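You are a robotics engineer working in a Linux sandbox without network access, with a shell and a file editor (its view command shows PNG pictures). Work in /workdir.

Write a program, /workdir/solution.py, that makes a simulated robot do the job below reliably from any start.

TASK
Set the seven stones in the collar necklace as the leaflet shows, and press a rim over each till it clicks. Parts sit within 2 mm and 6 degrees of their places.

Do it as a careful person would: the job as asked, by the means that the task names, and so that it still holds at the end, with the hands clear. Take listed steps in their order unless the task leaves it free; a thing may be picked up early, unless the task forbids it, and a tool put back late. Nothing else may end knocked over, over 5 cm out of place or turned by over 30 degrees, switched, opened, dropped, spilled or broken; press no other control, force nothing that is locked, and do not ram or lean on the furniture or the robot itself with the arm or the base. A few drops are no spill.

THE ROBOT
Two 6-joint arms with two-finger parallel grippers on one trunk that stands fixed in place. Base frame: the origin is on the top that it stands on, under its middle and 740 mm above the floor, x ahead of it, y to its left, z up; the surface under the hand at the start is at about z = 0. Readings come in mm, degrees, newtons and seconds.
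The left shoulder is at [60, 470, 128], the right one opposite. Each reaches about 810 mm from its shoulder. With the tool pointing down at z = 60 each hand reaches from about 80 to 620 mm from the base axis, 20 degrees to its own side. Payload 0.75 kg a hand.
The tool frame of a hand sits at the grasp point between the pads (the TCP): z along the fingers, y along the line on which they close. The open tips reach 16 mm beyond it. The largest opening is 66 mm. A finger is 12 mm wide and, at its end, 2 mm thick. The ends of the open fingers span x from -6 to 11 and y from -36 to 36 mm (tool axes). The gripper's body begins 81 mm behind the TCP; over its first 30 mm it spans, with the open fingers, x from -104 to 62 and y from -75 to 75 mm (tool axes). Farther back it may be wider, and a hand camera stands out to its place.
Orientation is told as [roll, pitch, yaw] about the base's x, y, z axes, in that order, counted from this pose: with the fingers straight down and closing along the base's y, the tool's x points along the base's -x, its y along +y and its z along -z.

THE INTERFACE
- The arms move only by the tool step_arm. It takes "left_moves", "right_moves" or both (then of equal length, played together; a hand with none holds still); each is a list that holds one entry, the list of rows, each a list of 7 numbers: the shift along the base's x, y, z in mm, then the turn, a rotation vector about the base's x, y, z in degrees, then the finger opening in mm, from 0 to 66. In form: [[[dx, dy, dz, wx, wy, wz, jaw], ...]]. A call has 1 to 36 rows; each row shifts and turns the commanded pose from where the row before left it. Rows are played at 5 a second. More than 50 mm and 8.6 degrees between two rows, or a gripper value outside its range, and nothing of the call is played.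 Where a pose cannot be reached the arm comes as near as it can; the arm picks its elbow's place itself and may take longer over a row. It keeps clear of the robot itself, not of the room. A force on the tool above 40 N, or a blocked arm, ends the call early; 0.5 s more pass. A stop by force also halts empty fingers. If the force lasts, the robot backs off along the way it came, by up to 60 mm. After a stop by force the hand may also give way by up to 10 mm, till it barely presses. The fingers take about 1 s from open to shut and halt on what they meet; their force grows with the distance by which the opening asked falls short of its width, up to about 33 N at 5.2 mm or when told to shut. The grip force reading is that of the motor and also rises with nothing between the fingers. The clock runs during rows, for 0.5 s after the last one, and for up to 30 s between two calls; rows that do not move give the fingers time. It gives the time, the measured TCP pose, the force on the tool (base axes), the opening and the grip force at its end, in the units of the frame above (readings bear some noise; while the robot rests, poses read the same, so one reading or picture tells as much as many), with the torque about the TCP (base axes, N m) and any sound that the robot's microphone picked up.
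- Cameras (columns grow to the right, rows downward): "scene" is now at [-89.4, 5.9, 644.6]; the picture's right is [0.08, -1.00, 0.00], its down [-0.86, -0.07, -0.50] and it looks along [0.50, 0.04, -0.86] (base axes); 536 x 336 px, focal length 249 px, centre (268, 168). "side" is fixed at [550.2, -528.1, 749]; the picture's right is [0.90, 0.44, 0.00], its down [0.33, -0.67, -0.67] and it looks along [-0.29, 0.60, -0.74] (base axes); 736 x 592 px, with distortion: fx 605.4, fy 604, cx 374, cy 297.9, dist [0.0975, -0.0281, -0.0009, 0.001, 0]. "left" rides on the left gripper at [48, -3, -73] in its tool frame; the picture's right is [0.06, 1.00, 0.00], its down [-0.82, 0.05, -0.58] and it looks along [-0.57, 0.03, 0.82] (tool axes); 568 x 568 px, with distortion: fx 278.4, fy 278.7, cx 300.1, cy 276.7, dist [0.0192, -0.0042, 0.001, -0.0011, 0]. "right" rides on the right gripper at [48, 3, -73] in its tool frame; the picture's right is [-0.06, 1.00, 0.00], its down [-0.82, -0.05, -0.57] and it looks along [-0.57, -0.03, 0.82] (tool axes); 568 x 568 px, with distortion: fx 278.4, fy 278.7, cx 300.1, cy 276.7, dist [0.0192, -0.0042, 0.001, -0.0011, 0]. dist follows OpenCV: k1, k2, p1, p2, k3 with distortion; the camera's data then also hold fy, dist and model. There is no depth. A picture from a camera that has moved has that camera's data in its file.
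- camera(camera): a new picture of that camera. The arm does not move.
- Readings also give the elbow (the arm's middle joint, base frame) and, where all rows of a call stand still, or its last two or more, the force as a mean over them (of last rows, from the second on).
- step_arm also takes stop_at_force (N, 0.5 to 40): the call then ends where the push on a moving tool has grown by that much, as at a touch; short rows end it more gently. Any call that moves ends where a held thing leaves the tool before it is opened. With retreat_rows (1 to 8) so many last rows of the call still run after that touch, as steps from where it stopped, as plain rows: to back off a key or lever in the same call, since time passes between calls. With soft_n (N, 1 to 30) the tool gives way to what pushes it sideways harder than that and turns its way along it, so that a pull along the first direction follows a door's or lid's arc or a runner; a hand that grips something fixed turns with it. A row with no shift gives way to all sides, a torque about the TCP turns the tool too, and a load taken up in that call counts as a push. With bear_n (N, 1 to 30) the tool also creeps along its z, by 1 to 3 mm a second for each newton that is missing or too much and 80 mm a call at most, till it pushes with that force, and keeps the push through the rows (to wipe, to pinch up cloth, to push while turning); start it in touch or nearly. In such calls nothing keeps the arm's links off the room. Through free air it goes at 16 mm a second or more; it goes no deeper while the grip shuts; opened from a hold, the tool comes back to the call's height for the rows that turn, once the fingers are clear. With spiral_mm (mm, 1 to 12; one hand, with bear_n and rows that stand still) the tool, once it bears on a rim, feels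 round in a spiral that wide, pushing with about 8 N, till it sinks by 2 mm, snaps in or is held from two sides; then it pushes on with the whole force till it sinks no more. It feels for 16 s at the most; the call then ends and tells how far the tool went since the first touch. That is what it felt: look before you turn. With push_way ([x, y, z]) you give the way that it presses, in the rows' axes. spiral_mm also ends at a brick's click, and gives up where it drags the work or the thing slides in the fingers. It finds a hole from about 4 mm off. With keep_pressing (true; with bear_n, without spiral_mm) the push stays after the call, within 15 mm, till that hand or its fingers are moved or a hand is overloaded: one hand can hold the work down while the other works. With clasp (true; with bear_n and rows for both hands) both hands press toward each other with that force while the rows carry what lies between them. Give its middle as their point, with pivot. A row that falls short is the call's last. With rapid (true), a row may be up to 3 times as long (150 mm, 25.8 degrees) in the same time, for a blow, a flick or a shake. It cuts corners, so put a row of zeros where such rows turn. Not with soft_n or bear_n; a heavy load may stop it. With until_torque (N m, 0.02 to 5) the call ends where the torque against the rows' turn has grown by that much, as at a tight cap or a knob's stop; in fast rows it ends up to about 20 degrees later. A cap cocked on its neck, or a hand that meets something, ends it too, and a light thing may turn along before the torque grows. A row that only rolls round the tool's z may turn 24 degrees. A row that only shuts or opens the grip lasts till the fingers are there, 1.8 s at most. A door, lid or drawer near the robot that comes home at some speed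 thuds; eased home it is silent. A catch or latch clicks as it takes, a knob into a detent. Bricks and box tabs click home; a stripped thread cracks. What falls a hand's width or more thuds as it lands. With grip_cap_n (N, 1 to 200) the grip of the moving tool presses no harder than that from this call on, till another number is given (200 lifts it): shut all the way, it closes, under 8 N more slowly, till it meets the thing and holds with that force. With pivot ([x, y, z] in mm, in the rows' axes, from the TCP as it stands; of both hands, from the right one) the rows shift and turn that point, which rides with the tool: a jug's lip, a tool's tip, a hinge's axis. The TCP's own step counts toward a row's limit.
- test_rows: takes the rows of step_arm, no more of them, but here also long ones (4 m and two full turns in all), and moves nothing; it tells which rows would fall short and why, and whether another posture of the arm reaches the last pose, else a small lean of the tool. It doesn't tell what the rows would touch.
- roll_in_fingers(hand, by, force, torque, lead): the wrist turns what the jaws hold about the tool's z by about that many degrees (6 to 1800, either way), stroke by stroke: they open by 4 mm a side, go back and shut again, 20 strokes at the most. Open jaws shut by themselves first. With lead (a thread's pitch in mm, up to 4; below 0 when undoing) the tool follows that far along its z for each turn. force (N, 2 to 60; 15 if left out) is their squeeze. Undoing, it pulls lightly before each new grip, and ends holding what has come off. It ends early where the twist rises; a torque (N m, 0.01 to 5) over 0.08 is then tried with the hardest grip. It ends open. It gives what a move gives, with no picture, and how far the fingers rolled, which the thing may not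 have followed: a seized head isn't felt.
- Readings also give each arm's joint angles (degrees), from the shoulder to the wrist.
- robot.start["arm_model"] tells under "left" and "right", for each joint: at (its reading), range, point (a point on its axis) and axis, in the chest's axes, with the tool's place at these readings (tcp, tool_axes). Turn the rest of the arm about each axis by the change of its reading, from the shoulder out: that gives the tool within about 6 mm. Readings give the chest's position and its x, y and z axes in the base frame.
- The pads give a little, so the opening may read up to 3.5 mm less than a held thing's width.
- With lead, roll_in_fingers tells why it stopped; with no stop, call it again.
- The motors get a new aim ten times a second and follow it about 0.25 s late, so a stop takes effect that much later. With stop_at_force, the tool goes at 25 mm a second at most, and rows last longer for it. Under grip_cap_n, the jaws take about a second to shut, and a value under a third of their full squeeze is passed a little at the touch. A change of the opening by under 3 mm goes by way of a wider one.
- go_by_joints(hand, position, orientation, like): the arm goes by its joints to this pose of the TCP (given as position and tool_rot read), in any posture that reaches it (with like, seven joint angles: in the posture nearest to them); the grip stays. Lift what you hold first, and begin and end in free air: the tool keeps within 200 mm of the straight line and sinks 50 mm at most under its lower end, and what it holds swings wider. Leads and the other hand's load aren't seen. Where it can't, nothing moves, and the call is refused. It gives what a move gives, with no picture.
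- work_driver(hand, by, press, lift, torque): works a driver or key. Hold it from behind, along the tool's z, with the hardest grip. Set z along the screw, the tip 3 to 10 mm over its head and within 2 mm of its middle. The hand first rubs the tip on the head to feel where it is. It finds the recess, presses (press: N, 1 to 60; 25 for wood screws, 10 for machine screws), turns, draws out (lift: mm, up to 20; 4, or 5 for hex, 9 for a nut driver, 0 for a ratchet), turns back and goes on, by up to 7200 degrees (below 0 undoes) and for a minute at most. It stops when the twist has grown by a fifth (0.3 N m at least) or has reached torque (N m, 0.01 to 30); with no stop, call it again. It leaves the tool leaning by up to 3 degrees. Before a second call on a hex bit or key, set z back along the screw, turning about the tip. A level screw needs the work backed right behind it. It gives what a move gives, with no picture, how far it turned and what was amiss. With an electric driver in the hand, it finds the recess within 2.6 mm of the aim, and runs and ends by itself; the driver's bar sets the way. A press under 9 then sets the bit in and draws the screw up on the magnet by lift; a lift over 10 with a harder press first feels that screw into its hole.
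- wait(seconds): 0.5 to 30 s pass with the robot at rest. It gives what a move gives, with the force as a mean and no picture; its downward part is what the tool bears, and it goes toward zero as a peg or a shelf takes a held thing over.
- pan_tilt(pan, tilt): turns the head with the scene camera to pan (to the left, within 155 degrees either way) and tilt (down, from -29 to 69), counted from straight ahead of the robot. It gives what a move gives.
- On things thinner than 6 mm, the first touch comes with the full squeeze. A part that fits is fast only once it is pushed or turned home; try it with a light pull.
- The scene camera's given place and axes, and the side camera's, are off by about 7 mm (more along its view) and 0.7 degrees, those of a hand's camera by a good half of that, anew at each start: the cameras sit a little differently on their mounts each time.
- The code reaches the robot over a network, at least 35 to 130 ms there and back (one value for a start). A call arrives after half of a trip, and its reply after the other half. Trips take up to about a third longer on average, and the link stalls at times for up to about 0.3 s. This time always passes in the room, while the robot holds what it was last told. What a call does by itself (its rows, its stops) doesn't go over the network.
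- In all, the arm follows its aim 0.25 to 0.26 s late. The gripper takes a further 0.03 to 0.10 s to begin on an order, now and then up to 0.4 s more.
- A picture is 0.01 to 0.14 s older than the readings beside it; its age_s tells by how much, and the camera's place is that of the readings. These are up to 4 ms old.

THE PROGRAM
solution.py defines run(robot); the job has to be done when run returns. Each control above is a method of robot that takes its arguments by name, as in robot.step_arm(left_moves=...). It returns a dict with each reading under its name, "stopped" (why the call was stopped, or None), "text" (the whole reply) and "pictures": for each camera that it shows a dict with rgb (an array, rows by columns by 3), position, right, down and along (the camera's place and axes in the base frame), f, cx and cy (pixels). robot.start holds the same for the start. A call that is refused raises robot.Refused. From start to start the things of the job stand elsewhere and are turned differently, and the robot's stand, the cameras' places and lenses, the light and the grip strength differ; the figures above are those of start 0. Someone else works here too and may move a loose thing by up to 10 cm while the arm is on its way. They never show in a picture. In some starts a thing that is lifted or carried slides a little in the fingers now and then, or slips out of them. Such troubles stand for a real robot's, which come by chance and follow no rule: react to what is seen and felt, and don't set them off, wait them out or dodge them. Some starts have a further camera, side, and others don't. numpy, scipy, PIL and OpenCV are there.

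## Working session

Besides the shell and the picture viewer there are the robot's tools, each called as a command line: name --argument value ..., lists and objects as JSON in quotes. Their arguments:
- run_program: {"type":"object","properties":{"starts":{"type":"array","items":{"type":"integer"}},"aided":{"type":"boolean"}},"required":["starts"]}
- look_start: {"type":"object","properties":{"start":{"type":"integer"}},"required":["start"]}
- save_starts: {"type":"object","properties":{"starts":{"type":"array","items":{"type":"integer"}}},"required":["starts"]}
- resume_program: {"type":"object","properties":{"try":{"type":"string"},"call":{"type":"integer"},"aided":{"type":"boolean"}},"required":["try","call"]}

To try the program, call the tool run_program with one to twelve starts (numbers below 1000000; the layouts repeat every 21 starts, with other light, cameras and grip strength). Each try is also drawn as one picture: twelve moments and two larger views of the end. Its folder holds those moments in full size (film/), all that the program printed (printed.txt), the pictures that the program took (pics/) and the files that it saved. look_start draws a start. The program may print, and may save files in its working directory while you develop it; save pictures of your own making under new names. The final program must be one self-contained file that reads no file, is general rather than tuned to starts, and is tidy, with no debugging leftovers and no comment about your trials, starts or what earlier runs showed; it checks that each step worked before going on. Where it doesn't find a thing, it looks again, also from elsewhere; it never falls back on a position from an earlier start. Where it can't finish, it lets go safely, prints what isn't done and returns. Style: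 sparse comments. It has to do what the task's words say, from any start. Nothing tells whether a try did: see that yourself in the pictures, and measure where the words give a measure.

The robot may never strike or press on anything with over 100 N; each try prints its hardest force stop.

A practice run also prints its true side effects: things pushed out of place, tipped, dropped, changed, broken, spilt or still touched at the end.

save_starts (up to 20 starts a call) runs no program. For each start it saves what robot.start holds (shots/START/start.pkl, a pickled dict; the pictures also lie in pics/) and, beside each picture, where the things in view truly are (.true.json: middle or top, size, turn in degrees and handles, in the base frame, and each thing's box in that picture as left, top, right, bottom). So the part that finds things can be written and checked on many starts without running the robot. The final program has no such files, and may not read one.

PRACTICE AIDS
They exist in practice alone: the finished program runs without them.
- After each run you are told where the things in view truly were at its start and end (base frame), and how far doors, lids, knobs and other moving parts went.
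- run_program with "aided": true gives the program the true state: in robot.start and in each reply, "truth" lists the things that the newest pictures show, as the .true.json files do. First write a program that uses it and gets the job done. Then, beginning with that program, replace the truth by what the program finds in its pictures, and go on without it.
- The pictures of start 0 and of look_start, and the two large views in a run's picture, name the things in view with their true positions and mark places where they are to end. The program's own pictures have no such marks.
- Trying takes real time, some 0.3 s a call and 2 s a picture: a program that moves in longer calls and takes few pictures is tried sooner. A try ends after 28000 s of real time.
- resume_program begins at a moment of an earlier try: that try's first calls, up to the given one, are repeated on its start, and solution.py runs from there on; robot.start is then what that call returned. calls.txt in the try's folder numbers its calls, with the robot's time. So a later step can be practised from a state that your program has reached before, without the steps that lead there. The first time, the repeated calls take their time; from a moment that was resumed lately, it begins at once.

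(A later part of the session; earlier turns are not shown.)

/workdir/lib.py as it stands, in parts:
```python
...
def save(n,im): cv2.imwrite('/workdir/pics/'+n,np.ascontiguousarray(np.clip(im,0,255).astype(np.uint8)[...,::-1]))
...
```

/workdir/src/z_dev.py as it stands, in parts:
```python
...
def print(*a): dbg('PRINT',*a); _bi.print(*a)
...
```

run_program --starts '[123,124,125,126,127,128,129,130,131]'

```text
start 123: the program ran to its end; ended at 622 s after 301 calls; force stops 0; side effects: none; picture: runs/033_start123/film.png
truly, at the start (base frame, mm): turquoise cabochon middle [163.0, 215.0, 6.0], turned -79.0 degrees; carnelian cabochon middle [340.0, 298.0, 22.0], turned 127.0 degrees; carnelian cabochon middle [340.0, 174.0, 22.0], turned 164.0 degrees; moonstone cabochon middle [250.0, 259.0, 22.0], turned -159.0 degrees; moonstone cabochon middle [250.0, 167.0, 22.0], turned -122.0 degrees; lapis cabochon middle [250.0, 213.0, 22.0], turned -85.0 degrees; lapis cabochon middle [250.0, 305.0, 22.0], turned -48.0 degrees; large bezel rim middle [340.0, -176.0, 20.0], turned 90.0 degrees; medium bezel rim middle [340.0, -114.0, 20.0], turned 90.0 degrees; medium bezel rim middle [340.0, -238.0, 20.0], turned 90.0 degrees; small bezel rim middle [250.0, -245.0, 20.0], turned 90.0 degrees; small bezel rim middle [250.0, -199.0, 20.0], turned 90.0 degrees; small bezel rim middle [250.0, -153.0, 20.0], turned 90.0 degrees; small bezel rim middle [250.0, -107.0, 20.0], turned 90.0 degrees; collar setting block middle [285.0, 30.0, 24.0], turned -90.0 degrees; green work board middle [325.0, 30.0, 8.0], turned -90.0 degrees
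truly, at the end (base frame, mm): turquoise cabochon middle [211.0, 30.0, 44.0], turned -111.0 degrees; carnelian cabochon middle [219.0, -7.0, 43.0], turned 167.0 degrees; carnelian cabochon middle [219.0, 66.0, 43.0], turned 154.0 degrees; moonstone cabochon middle [238.0, -33.0, 43.0], turned -112.0 degrees; moonstone cabochon middle [238.0, 92.0, 43.0], turned 176.0 degrees; lapis cabochon middle [263.0, 109.0, 43.0], turned -151.0 degrees; lapis cabochon middle [262.0, -49.0, 43.0], turned 16.0 degrees; large bezel rim middle [211.0, 30.0, 41.0], turned 75.0 degrees; medium bezel rim middle [219.0, 66.0, 41.0], turned 35.0 degrees; medium bezel rim middle [219.0, -6.0, 41.0], turned 100.0 degrees; small bezel rim middle [262.0, -49.0, 41.0], turned 156.0 degrees; small bezel rim middle [262.0, 109.0, 41.0], turned 9.0 degrees; small bezel rim middle [238.0, -32.0, 41.0], turned 136.0 degrees; small bezel rim middle [237.0, 92.0, 41.0], turned 43.0 degrees; purple cloth middle [327.0, -424.0, 0.0], its own corners [[199.0, -293.0, 1.0], [194.0, -542.0, 1.0], [447.0, -549.0, 1.0], [451.0, -300.0, 2.0]], 100% lying open; collar setting block middle [285.0, 30.0, 24.0], turned -90.0 degrees
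the turquoise is no longer where it was
All stones and rims are set.

start 124: the program ran to its end; ended at 712 s after 327 calls; force stops 0; side effects: none; picture: runs/033_start124/film.png
truly, at the start (base frame, mm): turquoise cabochon middle [210.0, 147.0, 6.0], turned -40.0 degrees; carnelian cabochon middle [390.0, 248.0, 22.0], turned 127.0 degrees; carnelian cabochon middle [390.0, 124.0, 22.0], turned 164.0 degrees; moonstone cabochon middle [300.0, 209.0, 22.0], turned -159.0 degrees; moonstone cabochon middle [300.0, 117.0, 22.0], turned -122.0 degrees; lapis cabochon middle [300.0, 163.0, 22.0], turned -85.0 degrees; lapis cabochon middle [300.0, 255.0, 22.0], turned -48.0 degrees; large bezel rim middle [390.0, -226.0, 20.0], turned 90.0 degrees; medium bezel rim middle [390.0, -164.0, 20.0], turned 90.0 degrees; medium bezel rim middle [390.0, -288.0, 20.0], turned 90.0 degrees; small bezel rim middle [300.0, -295.0, 20.0], turned 90.0 degrees; small bezel rim middle [300.0, -249.0, 20.0], turned 90.0 degrees; small bezel rim middle [300.0, -203.0, 20.0], turned 90.0 degrees; small bezel rim middle [300.0, -157.0, 20.0], turned 90.0 degrees; collar setting block middle [335.0, -20.0, 24.0], turned -90.0 degrees; green work board middle [375.0, -20.0, 8.0], turned -90.0 degrees
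truly, at the end (base frame, mm): turquoise cabochon middle [261.0, -20.0, 44.0], turned -115.0 degrees; carnelian cabochon middle [269.0, -56.0, 43.0], turned -178.0 degrees; carnelian cabochon middle [269.0, 16.0, 43.0], turned 155.0 degrees; moonstone cabochon middle [288.0, -83.0, 43.0], turned -97.0 degrees; moonstone cabochon middle [288.0, 42.0, 43.0], turned 176.0 degrees; lapis cabochon middle [313.0, 59.0, 43.0], turned -149.0 degrees; lapis cabochon middle [313.0, -99.0, 43.0], turned 33.0 degrees; large bezel rim middle [261.0, -20.0, 41.0], turned 76.0 degrees; medium bezel rim middle [269.0, 16.0, 41.0], turned 51.0 degrees; medium bezel rim middle [269.0, -56.0, 41.0], turned 101.0 degrees; small bezel rim middle [313.0, -99.0, 41.0], turned 156.0 degrees; small bezel rim middle [313.0, 59.0, 41.0], turned 10.0 degrees; small bezel rim middle [288.0, -83.0, 41.0], turned 137.0 degrees; small bezel rim middle [288.0, 42.0, 41.0], turned 43.0 degrees; purple cloth middle [377.0, -474.0, 0.0], its own corners [[249.0, -343.0, 1.0], [244.0, -592.0, 1.0], [497.0, -599.0, 1.0], [501.0, -350.0, 2.0]], 100% lying open; collar setting block middle [335.0, -20.0, 24.0], turned -90.0 degrees
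All stones and rims are set.

start 125: the program ran to its end; ended at 558 s after 265 calls; force stops 0; side effects: none; picture: runs/033_start125/film.png
truly, at the start (base frame, mm): turquoise cabochon middle [199.0, 271.0, 14.0], turned 81.0 degrees; carnelian cabochon middle [340.0, 298.0, 22.0], turned 127.0 degrees; carnelian cabochon middle [340.0, 174.0, 22.0], turned 164.0 degrees; moonstone cabochon middle [250.0, 259.0, 22.0], turned -159.0 degrees; moonstone cabochon middle [250.0, 167.0, 22.0], turned -122.0 degrees; lapis cabochon middle [250.0, 213.0, 22.0], turned -85.0 degrees; lapis cabochon middle [250.0, 305.0, 22.0], turned -48.0 degrees; large bezel rim middle [340.0, -176.0, 20.0], turned 90.0 degrees; medium bezel rim middle [340.0, -114.0, 20.0], turned 90.0 degrees; medium bezel rim middle [340.0, -238.0, 20.0], turned 90.0 degrees; small bezel rim middle [250.0, -245.0, 20.0], turned 90.0 degrees; small bezel rim middle [250.0, -199.0, 20.0], turned 90.0 degrees; small bezel rim middle [250.0, -153.0, 20.0], turned 90.0 degrees; small bezel rim middle [250.0, -107.0, 20.0], turned 90.0 degrees; collar setting block middle [285.0, 30.0, 24.0], turned -90.0 degrees; green work board middle [325.0, 30.0, 8.0], turned -90.0 degrees
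truly, at the end (base frame, mm): turquoise cabochon middle [211.0, 30.0, 44.0], turned 66.0 degrees; carnelian cabochon middle [219.0, -6.0, 43.0], turned 169.0 degrees; carnelian cabochon middle [219.0, 66.0, 43.0], turned 155.0 degrees; moonstone cabochon middle [238.0, -33.0, 43.0], turned -112.0 degrees; moonstone cabochon middle [238.0, 92.0, 43.0], turned 176.0 degrees; lapis cabochon middle [262.0, 109.0, 43.0], turned -151.0 degrees; lapis cabochon middle [263.0, -48.0, 43.0], turned 18.0 degrees; large bezel rim middle [211.0, 30.0, 41.0], turned 75.0 degrees; medium bezel rim middle [219.0, 66.0, 41.0], turned 35.0 degrees; medium bezel rim middle [219.0, -6.0, 41.0], turned 100.0 degrees; small bezel rim middle [263.0, -49.0, 41.0], turned 157.0 degrees; small bezel rim middle [262.0, 109.0, 41.0], turned 9.0 degrees; small bezel rim middle [238.0, -32.0, 41.0], turned 137.0 degrees; small bezel rim middle [237.0, 92.0, 41.0], turned 43.0 degrees; purple cloth middle [327.0, -424.0, 0.0], its own corners [[199.0, -293.0, 1.0], [194.0, -542.0, 1.0], [447.0, -549.0, 1.0], [451.0, -300.0, 2.0]], 100% lying open; collar setting block middle [285.0, 30.0, 24.0], turned -90.0 degrees
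All stones and rims are set.

start 126: the program ran to its end; ended at 614 s after 294 calls; force stops 0; side effects: none; picture: runs/033_start126/film.png
truly, at the start (base frame, mm): turquoise cabochon middle [186.0, 225.0, 14.0], turned -118.0 degrees; carnelian cabochon middle [340.0, 248.0, 22.0], turned 127.0 degrees; carnelian cabochon middle [340.0, 124.0, 22.0], turned 164.0 degrees; moonstone cabochon middle [250.0, 209.0, 22.0], turned -159.0 degrees; moonstone cabochon middle [250.0, 117.0, 22.0], turned -122.0 degrees; lapis cabochon middle [250.0, 163.0, 22.0], turned -85.0 degrees; lapis cabochon middle [250.0, 255.0, 22.0], turned -48.0 degrees; large bezel rim middle [340.0, -226.0, 20.0], turned 90.0 degrees; medium bezel rim middle [340.0, -164.0, 20.0], turned 90.0 degrees; medium bezel rim middle [340.0, -288.0, 20.0], turned 90.0 degrees; small bezel rim middle [250.0, -295.0, 20.0], turned 90.0 degrees; small bezel rim middle [250.0, -249.0, 20.0], turned 90.0 degrees; small bezel rim middle [250.0, -203.0, 20.0], turned 90.0 degrees; small bezel rim middle [250.0, -157.0, 20.0], turned 90.0 degrees; collar setting block middle [285.0, -20.0, 24.0], turned -90.0 degrees; green work board middle [325.0, -20.0, 8.0], turned -90.0 degrees
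truly, at the end (base frame, mm): turquoise cabochon middle [211.0, -21.0, 44.0], turned -133.0 degrees; carnelian cabochon middle [219.0, -57.0, 43.0], turned 167.0 degrees; carnelian cabochon middle [219.0, 15.0, 43.0], turned 154.0 degrees; moonstone cabochon middle [237.0, -84.0, 43.0], turned -45.0 degrees; moonstone cabochon middle [237.0, 42.0, 43.0], turned 177.0 degrees; lapis cabochon middle [262.0, 58.0, 43.0], turned -151.0 degrees; lapis cabochon middle [263.0, -100.0, 43.0], turned 48.0 degrees; large bezel rim middle [210.0, -21.0, 41.0], turned 78.0 degrees; medium bezel rim middle [218.0, 15.0, 41.0], turned 51.0 degrees; medium bezel rim middle [219.0, -57.0, 41.0], turned 100.0 degrees; small bezel rim middle [262.0, -100.0, 41.0], turned 166.0 degrees; small bezel rim middle [262.0, 58.0, 41.0], turned 9.0 degrees; small bezel rim middle [237.0, -83.0, 41.0], turned 137.0 degrees; small bezel rim middle [237.0, 42.0, 41.0], turned 58.0 degrees; purple cloth middle [327.0, -473.0, 0.0], its own corners [[199.0, -343.0, 1.0], [195.0, -592.0, 1.0], [447.0, -599.0, 1.0], [451.0, -350.0, 2.0]], 100% lying open; collar setting block middle [284.0, -21.0, 24.0], turned -90.0 degrees
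the moonstone slipped out of the fingers
All stones and rims are set.

start 127: the program ran to its end; ended at 578 s after 283 calls; force stops 0; side effects: none; picture: runs/033_start127/film.png
truly, at the start (base frame, mm): turquoise cabochon middle [438.0, 249.0, 14.0], turned -24.0 degrees; carnelian cabochon middle [340.0, 248.0, 22.0], turned 127.0 degrees; carnelian cabochon middle [340.0, 124.0, 22.0], turned 164.0 degrees; moonstone cabochon middle [250.0, 209.0, 22.0], turned -159.0 degrees; moonstone cabochon middle [250.0, 117.0, 22.0], turned -122.0 degrees; lapis cabochon middle [250.0, 163.0, 22.0], turned -85.0 degrees; lapis cabochon middle [250.0, 255.0, 22.0], turned -48.0 degrees; large bezel rim middle [340.0, -226.0, 20.0], turned 90.0 degrees; medium bezel rim middle [340.0, -164.0, 20.0], turned 90.0 degrees; medium bezel rim middle [340.0, -288.0, 20.0], turned 90.0 degrees; small bezel rim middle [250.0, -295.0, 20.0], turned 90.0 degrees; small bezel rim middle [250.0, -249.0, 20.0], turned 90.0 degrees; small bezel rim middle [250.0, -203.0, 20.0], turned 90.0 degrees; small bezel rim middle [250.0, -157.0, 20.0], turned 90.0 degrees; collar setting block middle [285.0, -20.0, 24.0], turned -90.0 degrees; green work board middle [325.0, -20.0, 8.0], turned -90.0 degrees
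truly, at the end (base frame, mm): turquoise cabochon middle [210.0, -22.0, 44.0], turned 36.0 degrees; carnelian cabochon middle [218.0, -59.0, 43.0], turned 168.0 degrees; carnelian cabochon middle [218.0, 14.0, 43.0], turned 155.0 degrees; moonstone cabochon middle [238.0, -85.0, 43.0], turned -79.0 degrees; moonstone cabochon middle [236.0, 40.0, 43.0], turned 177.0 degrees; lapis cabochon middle [261.0, 57.0, 43.0], turned -150.0 degrees; lapis cabochon middle [263.0, -101.0, 43.0], turned 47.0 degrees; large bezel rim middle [210.0, -23.0, 41.0], turned 76.0 degrees; medium bezel rim middle [218.0, 14.0, 41.0], turned 51.0 degrees; medium bezel rim middle [218.0, -59.0, 41.0], turned 101.0 degrees; small bezel rim middle [263.0, -101.0, 41.0], turned 157.0 degrees; small bezel rim middle [261.0, 57.0, 41.0], turned 9.0 degrees; small bezel rim middle [237.0, -85.0, 41.0], turned 137.0 degrees; small bezel rim middle [236.0, 40.0, 41.0], turned 59.0 degrees; purple cloth middle [327.0, -474.0, 0.0], its own corners [[199.0, -343.0, 1.0], [194.0, -592.0, 1.0], [447.0, -599.0, 1.0], [451.0, -350.0, 2.0]], 100% lying open; collar setting block middle [284.0, -22.0, 24.0], turned -89.0 degrees
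All stones and rims are set.

start 128: the program ran to its end; ended at 667 s after 320 calls; force stops 0; side effects: none; picture: runs/033_start128/film.png
truly, at the start (base frame, mm): turquoise cabochon middle [244.0, 299.0, 6.0], turned 165.0 degrees; carnelian cabochon middle [390.0, 248.0, 22.0], turned 127.0 degrees; carnelian cabochon middle [390.0, 124.0, 22.0], turned 164.0 degrees; moonstone cabochon middle [300.0, 209.0, 22.0], turned -159.0 degrees; moonstone cabochon middle [300.0, 117.0, 22.0], turned -122.0 degrees; lapis cabochon middle [300.0, 163.0, 22.0], turned -85.0 degrees; lapis cabochon middle [300.0, 255.0, 22.0], turned -48.0 degrees; large bezel rim middle [390.0, -226.0, 20.0], turned 90.0 degrees; medium bezel rim middle [390.0, -164.0, 20.0], turned 90.0 degrees; medium bezel rim middle [390.0, -288.0, 20.0], turned 90.0 degrees; small bezel rim middle [300.0, -295.0, 20.0], turned 90.0 degrees; small bezel rim middle [300.0, -249.0, 20.0], turned 90.0 degrees; small bezel rim middle [300.0, -203.0, 20.0], turned 90.0 degrees; small bezel rim middle [300.0, -157.0, 20.0], turned 90.0 degrees; collar setting block middle [335.0, -20.0, 24.0], turned -90.0 degrees; green work board middle [375.0, -20.0, 8.0], turned -90.0 degrees
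truly, at the end (base frame, mm): turquoise cabochon middle [260.0, -22.0, 44.0], turned 149.0 degrees; carnelian cabochon middle [269.0, -58.0, 43.0], turned -160.0 degrees; carnelian cabochon middle [268.0, 15.0, 43.0], turned 155.0 degrees; moonstone cabochon middle [287.0, -84.0, 43.0], turned -82.0 degrees; moonstone cabochon middle [287.0, 41.0, 43.0], turned 176.0 degrees; lapis cabochon middle [311.0, 57.0, 43.0], turned -150.0 degrees; lapis cabochon middle [312.0, -101.0, 43.0], turned 48.0 degrees; large bezel rim middle [260.0, -22.0, 41.0], turned 75.0 degrees; medium bezel rim middle [268.0, 15.0, 41.0], turned 51.0 degrees; medium bezel rim middle [268.0, -58.0, 41.0], turned 100.0 degrees; small bezel rim middle [312.0, -100.0, 41.0], turned 157.0 degrees; small bezel rim middle [311.0, 58.0, 41.0], turned 9.0 degrees; small bezel rim middle [287.0, -84.0, 41.0], turned 137.0 degrees; small bezel rim middle [287.0, 41.0, 41.0], turned 43.0 degrees; purple cloth middle [377.0, -474.0, 0.0], its own corners [[249.0, -343.0, 1.0], [244.0, -592.0, 1.0], [497.0, -599.0, 1.0], [501.0, -350.0, 2.0]], 100% lying open; collar setting block middle [334.0, -21.0, 24.0], turned -90.0 degrees
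All stones and rims are set.

start 129: the program ran to its end; ended at 636 s after 292 calls; force stops 0; side effects: none; picture: runs/033_start129/film.png
truly, at the start (base frame, mm): turquoise cabochon middle [410.0, 306.0, 14.0], turned -55.0 degrees; carnelian cabochon middle [340.0, 348.0, 22.0], turned 127.0 degrees; carnelian cabochon middle [340.0, 224.0, 22.0], turned 164.0 degrees; moonstone cabochon middle [250.0, 309.0, 22.0], turned -159.0 degrees; moonstone cabochon middle [250.0, 217.0, 22.0], turned -122.0 degrees; lapis cabochon middle [250.0, 263.0, 22.0], turned -85.0 degrees; lapis cabochon middle [250.0, 355.0, 22.0], turned -48.0 degrees; large bezel rim middle [340.0, -126.0, 20.0], turned 90.0 degrees; medium bezel rim middle [340.0, -64.0, 20.0], turned 90.0 degrees; medium bezel rim middle [340.0, -188.0, 20.0], turned 90.0 degrees; small bezel rim middle [250.0, -195.0, 20.0], turned 90.0 degrees; small bezel rim middle [250.0, -149.0, 20.0], turned 90.0 degrees; small bezel rim middle [250.0, -103.0, 20.0], turned 90.0 degrees; small bezel rim middle [250.0, -57.0, 20.0], turned 90.0 degrees; purple cloth middle [327.0, -374.0, 0.0], its own corners [[199.0, -243.0, 1.0], [194.0, -492.0, 1.0], [447.0, -499.0, 1.0], [451.0, -250.0, 2.0]], 100% lying open; collar setting block middle [285.0, 80.0, 24.0], turned -90.0 degrees
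truly, at the end (base frame, mm): turquoise cabochon middle [210.0, 79.0, 44.0], turned -40.0 degrees; carnelian cabochon middle [218.0, 42.0, 43.0], turned 168.0 degrees; carnelian cabochon middle [218.0, 115.0, 43.0], turned 155.0 degrees; moonstone cabochon middle [237.0, 17.0, 43.0], turned -112.0 degrees; moonstone cabochon middle [237.0, 141.0, 43.0], turned 177.0 degrees; lapis cabochon middle [262.0, 158.0, 43.0], turned -150.0 degrees; lapis cabochon middle [262.0, 0.0, 43.0], turned 20.0 degrees; large bezel rim middle [210.0, 79.0, 41.0], turned -120.0 degrees; medium bezel rim middle [218.0, 115.0, 41.0], turned -145.0 degrees; medium bezel rim middle [218.0, 42.0, 41.0], turned 100.0 degrees; small bezel rim middle [262.0, 0.0, 41.0], turned 156.0 degrees; small bezel rim middle [262.0, 158.0, 41.0], turned -171.0 degrees; small bezel rim middle [237.0, 16.0, 41.0], turned 136.0 degrees; small bezel rim middle [237.0, 141.0, 41.0], turned -106.0 degrees; purple cloth middle [327.0, -374.0, 0.0], its own corners [[199.0, -243.0, 1.0], [194.0, -492.0, 1.0], [447.0, -499.0, 1.0], [451.0, -250.0, 2.0]], 100% lying open; collar setting block middle [284.0, 79.0, 24.0], turned -90.0 degrees
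All stones and rims are set.

start 130: the program ran to its end; ended at 658 s after 305 calls; force stops 0; side effects: none; picture: runs/033_start130/film.png
truly, at the start (base frame, mm): turquoise cabochon middle [488.0, 200.0, 14.0], turned -33.0 degrees; carnelian cabochon middle [390.0, 248.0, 22.0], turned 127.0 degrees; carnelian cabochon middle [390.0, 124.0, 22.0], turned 164.0 degrees; moonstone cabochon middle [300.0, 209.0, 22.0], turned -159.0 degrees; moonstone cabochon middle [300.0, 117.0, 22.0], turned -122.0 degrees; lapis cabochon middle [300.0, 163.0, 22.0], turned -85.0 degrees; lapis cabochon middle [300.0, 255.0, 22.0], turned -48.0 degrees; large bezel rim middle [390.0, -226.0, 20.0], turned 90.0 degrees; medium bezel rim middle [390.0, -164.0, 20.0], turned 90.0 degrees; medium bezel rim middle [390.0, -288.0, 20.0], turned 90.0 degrees; small bezel rim middle [300.0, -295.0, 20.0], turned 90.0 degrees; small bezel rim middle [300.0, -249.0, 20.0], turned 90.0 degrees; small bezel rim middle [300.0, -203.0, 20.0], turned 90.0 degrees; small bezel rim middle [300.0, -157.0, 20.0], turned 90.0 degrees; collar setting block middle [335.0, -20.0, 24.0], turned -90.0 degrees; green work board middle [375.0, -20.0, 8.0], turned -90.0 degrees
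truly, at the end (base frame, mm): turquoise cabochon middle [260.0, -20.0, 44.0], turned -18.0 degrees; carnelian cabochon middle [269.0, -56.0, 43.0], turned -162.0 degrees; carnelian cabochon middle [269.0, 17.0, 43.0], turned 155.0 degrees; moonstone cabochon middle [287.0, -82.0, 43.0], turned -82.0 degrees; moonstone cabochon middle [287.0, 43.0, 43.0], turned 176.0 degrees; lapis cabochon middle [312.0, 60.0, 43.0], turned -152.0 degrees; lapis cabochon middle [312.0, -98.0, 43.0], turned 48.0 degrees; large bezel rim middle [261.0, -19.0, 41.0], turned 75.0 degrees; medium bezel rim middle [269.0, 17.0, 41.0], turned 50.0 degrees; medium bezel rim middle [269.0, -56.0, 41.0], turned 100.0 degrees; small bezel rim middle [312.0, -98.0, 41.0], turned 157.0 degrees; small bezel rim middle [312.0, 59.0, 41.0], turned 10.0 degrees; small bezel rim middle [287.0, -82.0, 41.0], turned 136.0 degrees; small bezel rim middle [287.0, 43.0, 41.0], turned 43.0 degrees; purple cloth middle [377.0, -473.0, 0.0], its own corners [[249.0, -343.0, 1.0], [245.0, -592.0, 1.0], [497.0, -599.0, 1.0], [501.0, -350.0, 2.0]], 100% lying open; collar setting block middle [335.0, -19.0, 24.0], turned -90.0 degrees
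the turquoise is no longer where it was
All stones and rims are set.

start 131: the program ran to its end; ended at 640 s after 301 calls; force stops 0; side effects: none; picture: runs/033_start131/film.png
truly, at the start (base frame, mm): turquoise cabochon middle [155.0, 108.0, 6.0], turned -80.0 degrees; carnelian cabochon middle [340.0, 298.0, 22.0], turned 127.0 degrees; carnelian cabochon middle [340.0, 174.0, 22.0], turned 164.0 degrees; moonstone cabochon middle [250.0, 259.0, 22.0], turned -159.0 degrees; moonstone cabochon middle [250.0, 167.0, 22.0], turned -122.0 degrees; lapis cabochon middle [250.0, 213.0, 22.0], turned -85.0 degrees; lapis cabochon middle [250.0, 305.0, 22.0], turned -48.0 degrees; large bezel rim middle [340.0, -176.0, 20.0], turned 90.0 degrees; medium bezel rim middle [340.0, -114.0, 20.0], turned 90.0 degrees; medium bezel rim middle [340.0, -238.0, 20.0], turned 90.0 degrees; small bezel rim middle [250.0, -245.0, 20.0], turned 90.0 degrees; small bezel rim middle [250.0, -199.0, 20.0], turned 90.0 degrees; small bezel rim middle [250.0, -153.0, 20.0], turned 90.0 degrees; small bezel rim middle [250.0, -107.0, 20.0], turned 90.0 degrees; collar setting block middle [285.0, 30.0, 24.0], turned -90.0 degrees; green work board middle [325.0, 30.0, 8.0], turned -90.0 degrees
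truly, at the end (base frame, mm): turquoise cabochon middle [211.0, 29.0, 44.0], turned -144.0 degrees; carnelian cabochon middle [219.0, -7.0, 43.0], turned 168.0 degrees; carnelian cabochon middle [218.0, 65.0, 43.0], turned 156.0 degrees; moonstone cabochon middle [238.0, -34.0, 43.0], turned -112.0 degrees; moonstone cabochon middle [237.0, 91.0, 43.0], turned 177.0 degrees; lapis cabochon middle [262.0, 108.0, 43.0], turned -151.0 degrees; lapis cabochon middle [263.0, -50.0, 43.0], turned 34.0 degrees; large bezel rim middle [211.0, 29.0, 41.0], turned 75.0 degrees; medium bezel rim middle [219.0, 65.0, 41.0], turned 51.0 degrees; medium bezel rim middle [219.0, -7.0, 41.0], turned 100.0 degrees; small bezel rim middle [263.0, -50.0, 41.0], turned 157.0 degrees; small bezel rim middle [262.0, 108.0, 41.0], turned -7.0 degrees; small bezel rim middle [238.0, -33.0, 41.0], turned 137.0 degrees; small bezel rim middle [237.0, 91.0, 41.0], turned 43.0 degrees; purple cloth middle [327.0, -423.0, 0.0], its own corners [[199.0, -293.0, 1.0], [195.0, -542.0, 1.0], [447.0, -549.0, 1.0], [451.0, -300.0, 2.0]], 100% lying open; collar setting block middle [285.0, 29.0, 24.0], turned -90.0 degrees
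the left camera does not recognise the board
All stones and rims are set.
```

View /workdir/runs/033_start131/film.png

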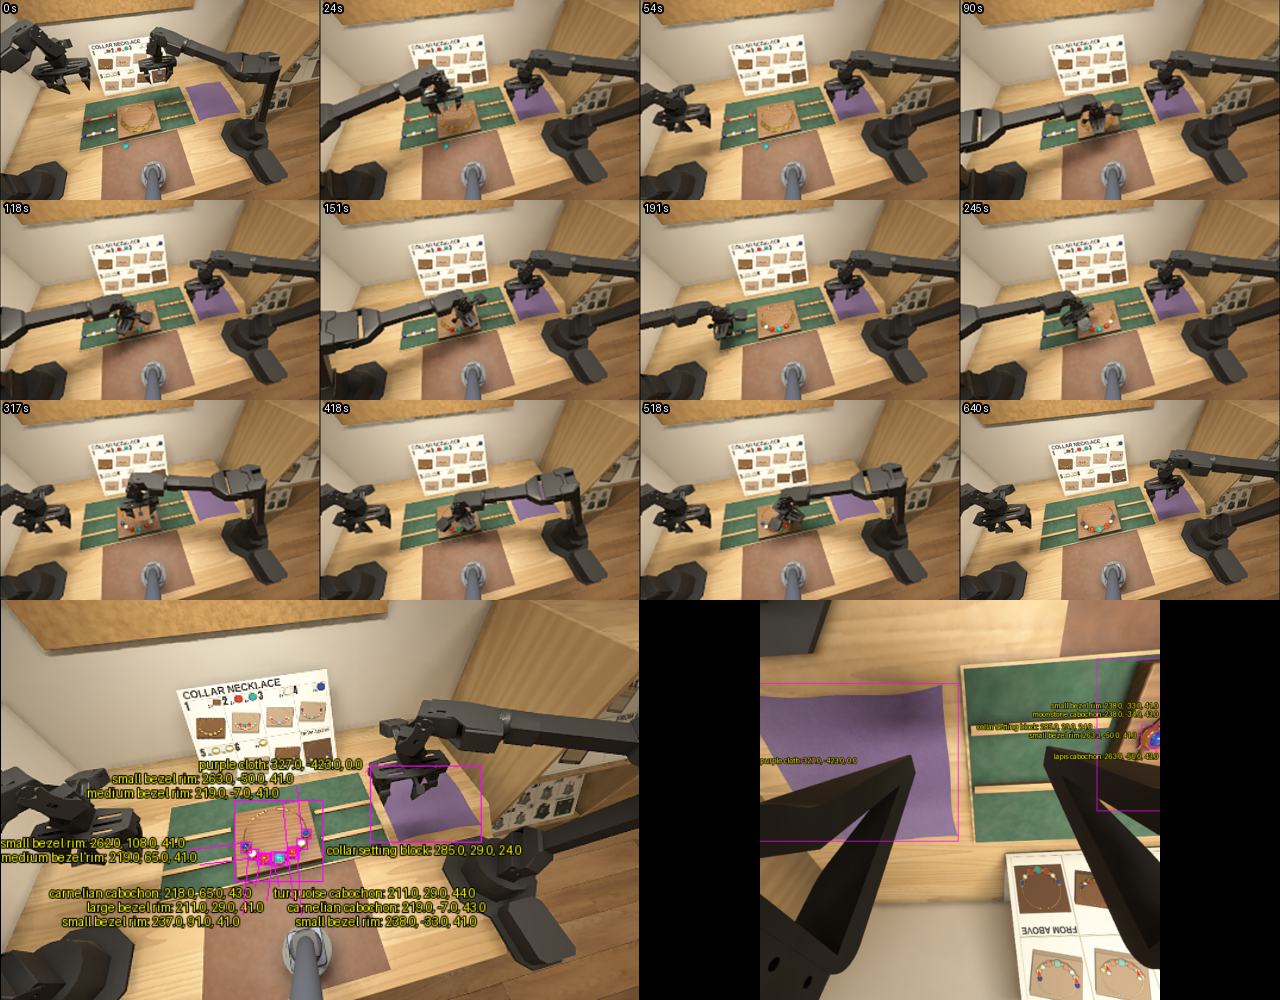

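View /workdir/runs/033_start126/film.png

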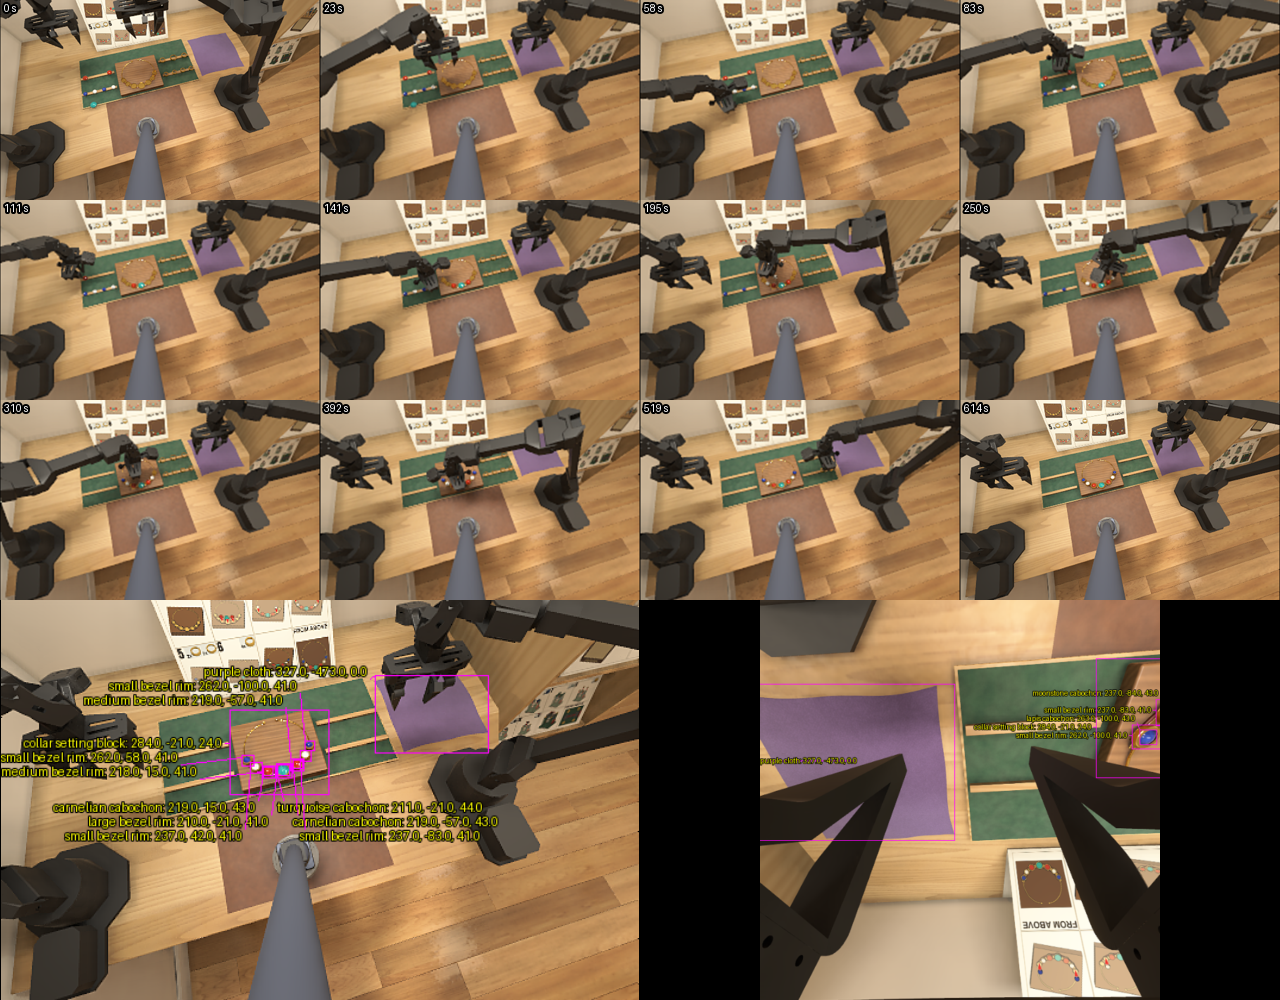

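```bash
cd /workdir && for s in 123 124 125 126 127 128 129 130 131; do echo "== $s clicks: $(grep -c -i click runs/033_start$s/calls.txt) thuds: $(grep -c -i thud runs/033_start$s/calls.txt)"; cat runs/033_start$s/printed.txt; done; head -20 runs/033_start131/calls.txt | cut -c1-220; ls runs/033_start131/pics | head -30; grep -n "does not recognise" -B25 -A12 solution.py
```

```text
== 123 clicks: 0 thuds: 0
the turquoise is no longer where it was
All stones and rims are set.
== 124 clicks: 0 thuds: 0
All stones and rims are set.
== 125 clicks: 0 thuds: 0
All stones and rims are set.
== 126 clicks: 0 thuds: 0
the moonstone slipped out of the fingers
All stones and rims are set.
== 127 clicks: 0 thuds: 0
All stones and rims are set.
== 128 clicks: 0 thuds: 0
All stones and rims are set.
== 129 clicks: 0 thuds: 0
All stones and rims are set.
== 130 clicks: 0 thuds: 0
the turquoise is no longer where it was
All stones and rims are set.
== 131 clicks: 0 thuds: 0
the left camera does not recognise the board
All stones and rims are set.
1 3.4 s step_arm
2 6.5 s step_arm
3 6.7 s camera
4 9.9 s step_arm
5 10.0 s camera
6 12.0 s step_arm
7 12.2 s camera
8 14.4 s step_arm
9 14.5 s camera
10 18.9 s step_arm
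11 19.0 s camera
12 24.1 s step_arm
13 24.2 s camera
14 26.7 s step_arm
15 26.8 s camera
16 29.9 s step_arm
17 30.1 s camera
18 32.1 s step_arm
19 32.2 s camera
20 34.5 s step_arm
000_left.json
000_left.png
000_right.json
000_right.png
000_scene.json
000_scene.png
000_side.json
000_side.png
004_right.json
004_right.png
006_right.json
006_right.png
009_right.json
009_right.png
011_right.json
011_right.png
014_right.json
014_right.png
017_left.json
017_left.png
019_left.json
019_left.png
022_left.json
022_left.png
024_left.json
024_left.png
026_left.json
026_left.png
029_left.json
029_left.png
1033-        self.robot, self.bench = robot, Bench()
1034-        self.hands, self.busy = [], set()
1035-
1036-    def find_board(self):
1037-        picture = self.robot.start['pictures']['scene']
1038-        for pan, tilt in ((0, 55), (20, 50), (-20, 50), (0, 40), (0, 65), (0, 55)):
1039-            score, origin, yaw = locate_board(View(picture))
1040-            if score > .6:
1041-                return origin, yaw
1042-            self.robot.pan_tilt(pan=pan, tilt=tilt)
1043-            picture = self.robot.camera(camera='scene')['pictures']['scene']
1044-        raise Trouble('the work board is not in sight')
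1045-
1046-    def park(self, hand):
1047-        hand.travel(np.array([-70, 285 * hand.side, 175.]), 0, jaw=66)
1048-        self.busy.discard(hand)
1049-
1050-    def use(self, hand):
1051-        for other in self.busy - {hand}:
1052-            self.park(other)
1053-        self.busy.add(hand)
1054-
1055-    def look(self, hand, must_match=True):
1056-        view = hand.picture()
1057-        if not hand.locate(view, self.bench) and must_match:
1058:            raise Trouble(f'the {hand.name} camera does not recognise the board')
1059-        return view.placed(*hand.camera_pose())
1060-
1061-    def look_from(self, hand, x, y, z, yaw, must_match=False):
1062-        """The place and the yaw in degrees are those for the left hand; the right one mirrors them."""
1063-        self.use(hand)
1064-        hand.travel(np.array([x, y * hand.side, z], float), yaw * DEG * hand.side, jaw=66)
1065-        return self.look(hand, must_match)
1066-
1067-    def calibrate(self, hand):
1068-        for x, y, yaw in ((-50, 40, 0), (-70, 70, -15), (-60, 100, -30), (-80, 50, 0)):
1069-            y += max(0, hand.distance(np.array([x, (y - 30) * hand.side, 0])) - REACH + 15)
1070-            try:
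```

```bash
cd /workdir && python3 - <<'E'
import glob,os
from PIL import Image, ImageDraw
def sheet(run,lo,hi,out):
    fs=[f for f in sorted(glob.glob(run+'/pics/*.png')) if lo<=int(os.path.basename(f)[:3])<=hi and ('left' in f or 'right' in f)]
    n=len(fs); c=8; r=(n+c-1)//c
    S=Image.new('RGB',(c*190,r*190))
    for i,f in enumerate(fs):
        im=Image.open(f).convert('RGB').resize((190,190)); ImageDraw.Draw(im).text((2,2),os.path.basename(f),fill=(255,255,0))
        S.paste(im,((i%c)*190,(i//c)*190))
    S.save(out); print(out,n)
sheet('runs/033_start131',15,100,'/tmp/s131.png')
sheet('runs/033_start126',85,170,'/tmp/s126.png')
E
md5sum solution.py runs/033_start131/solution.py
```

```text
/tmp/s131.png 21
/tmp/s126.png 17
250df51b205be2fe1fa980c18b6c98e5  solution.py
250df51b205be2fe1fa980c18b6c98e5  runs/033_start131/solution.py
```

View /tmp/s131.png

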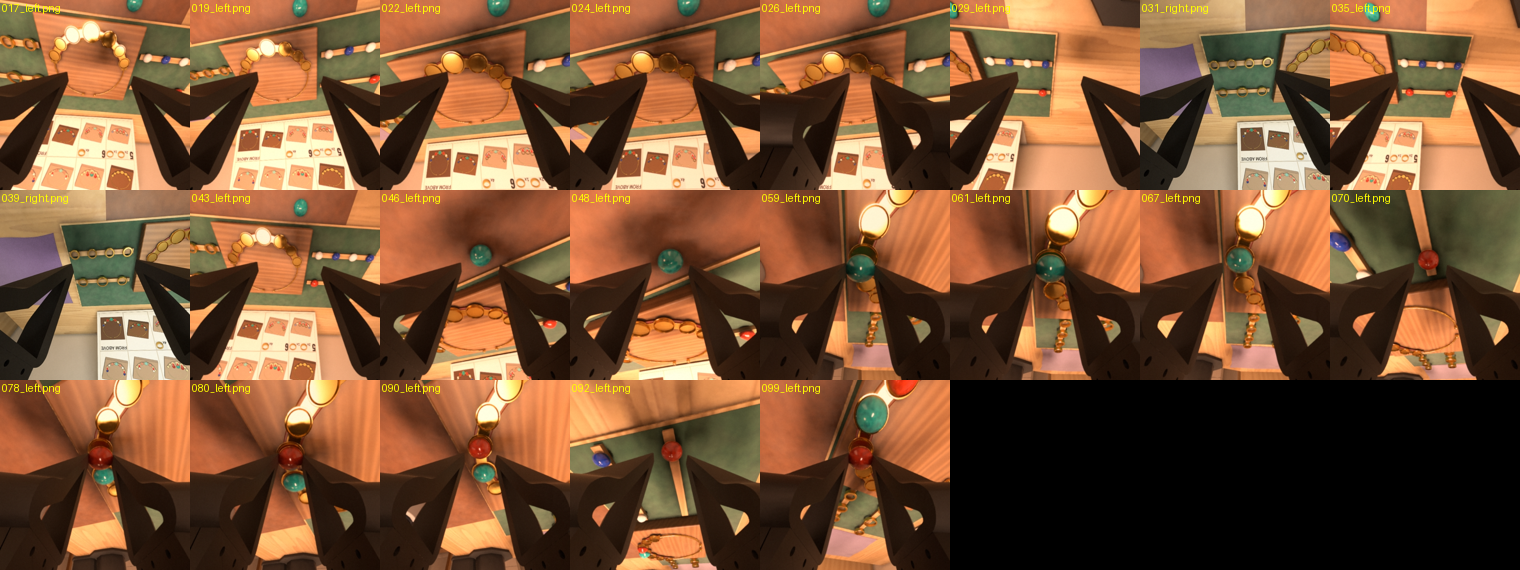

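View /tmp/s126.png

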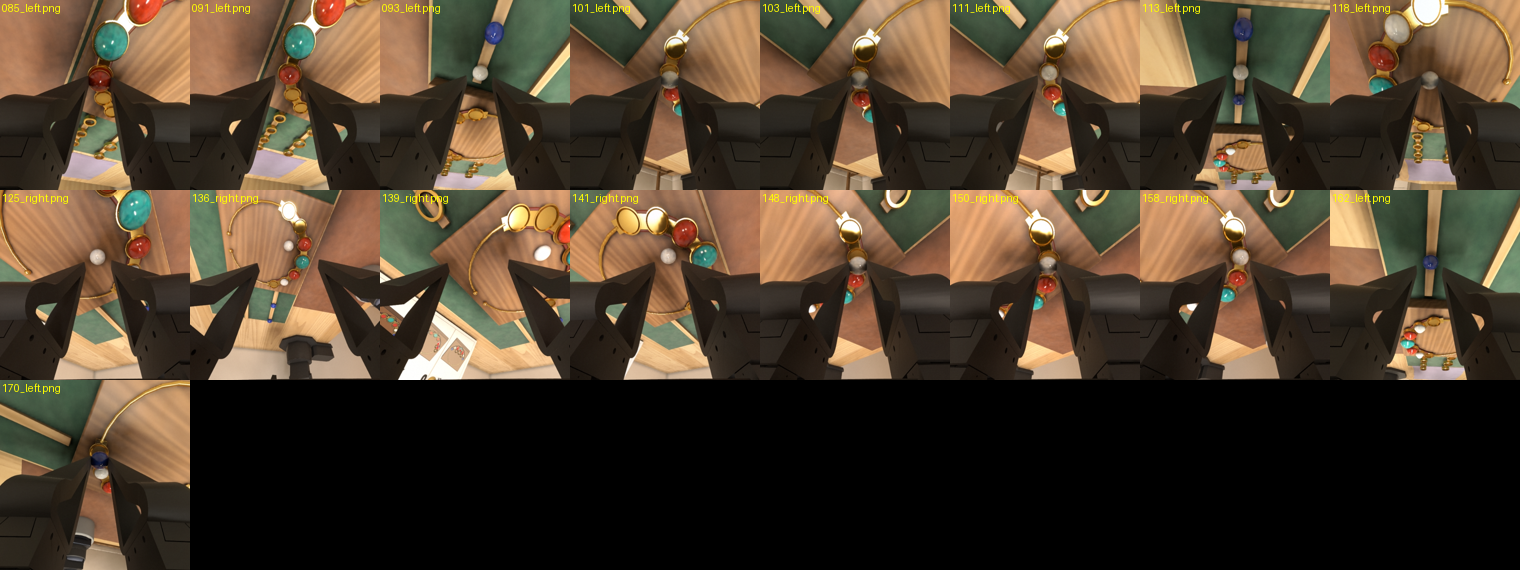

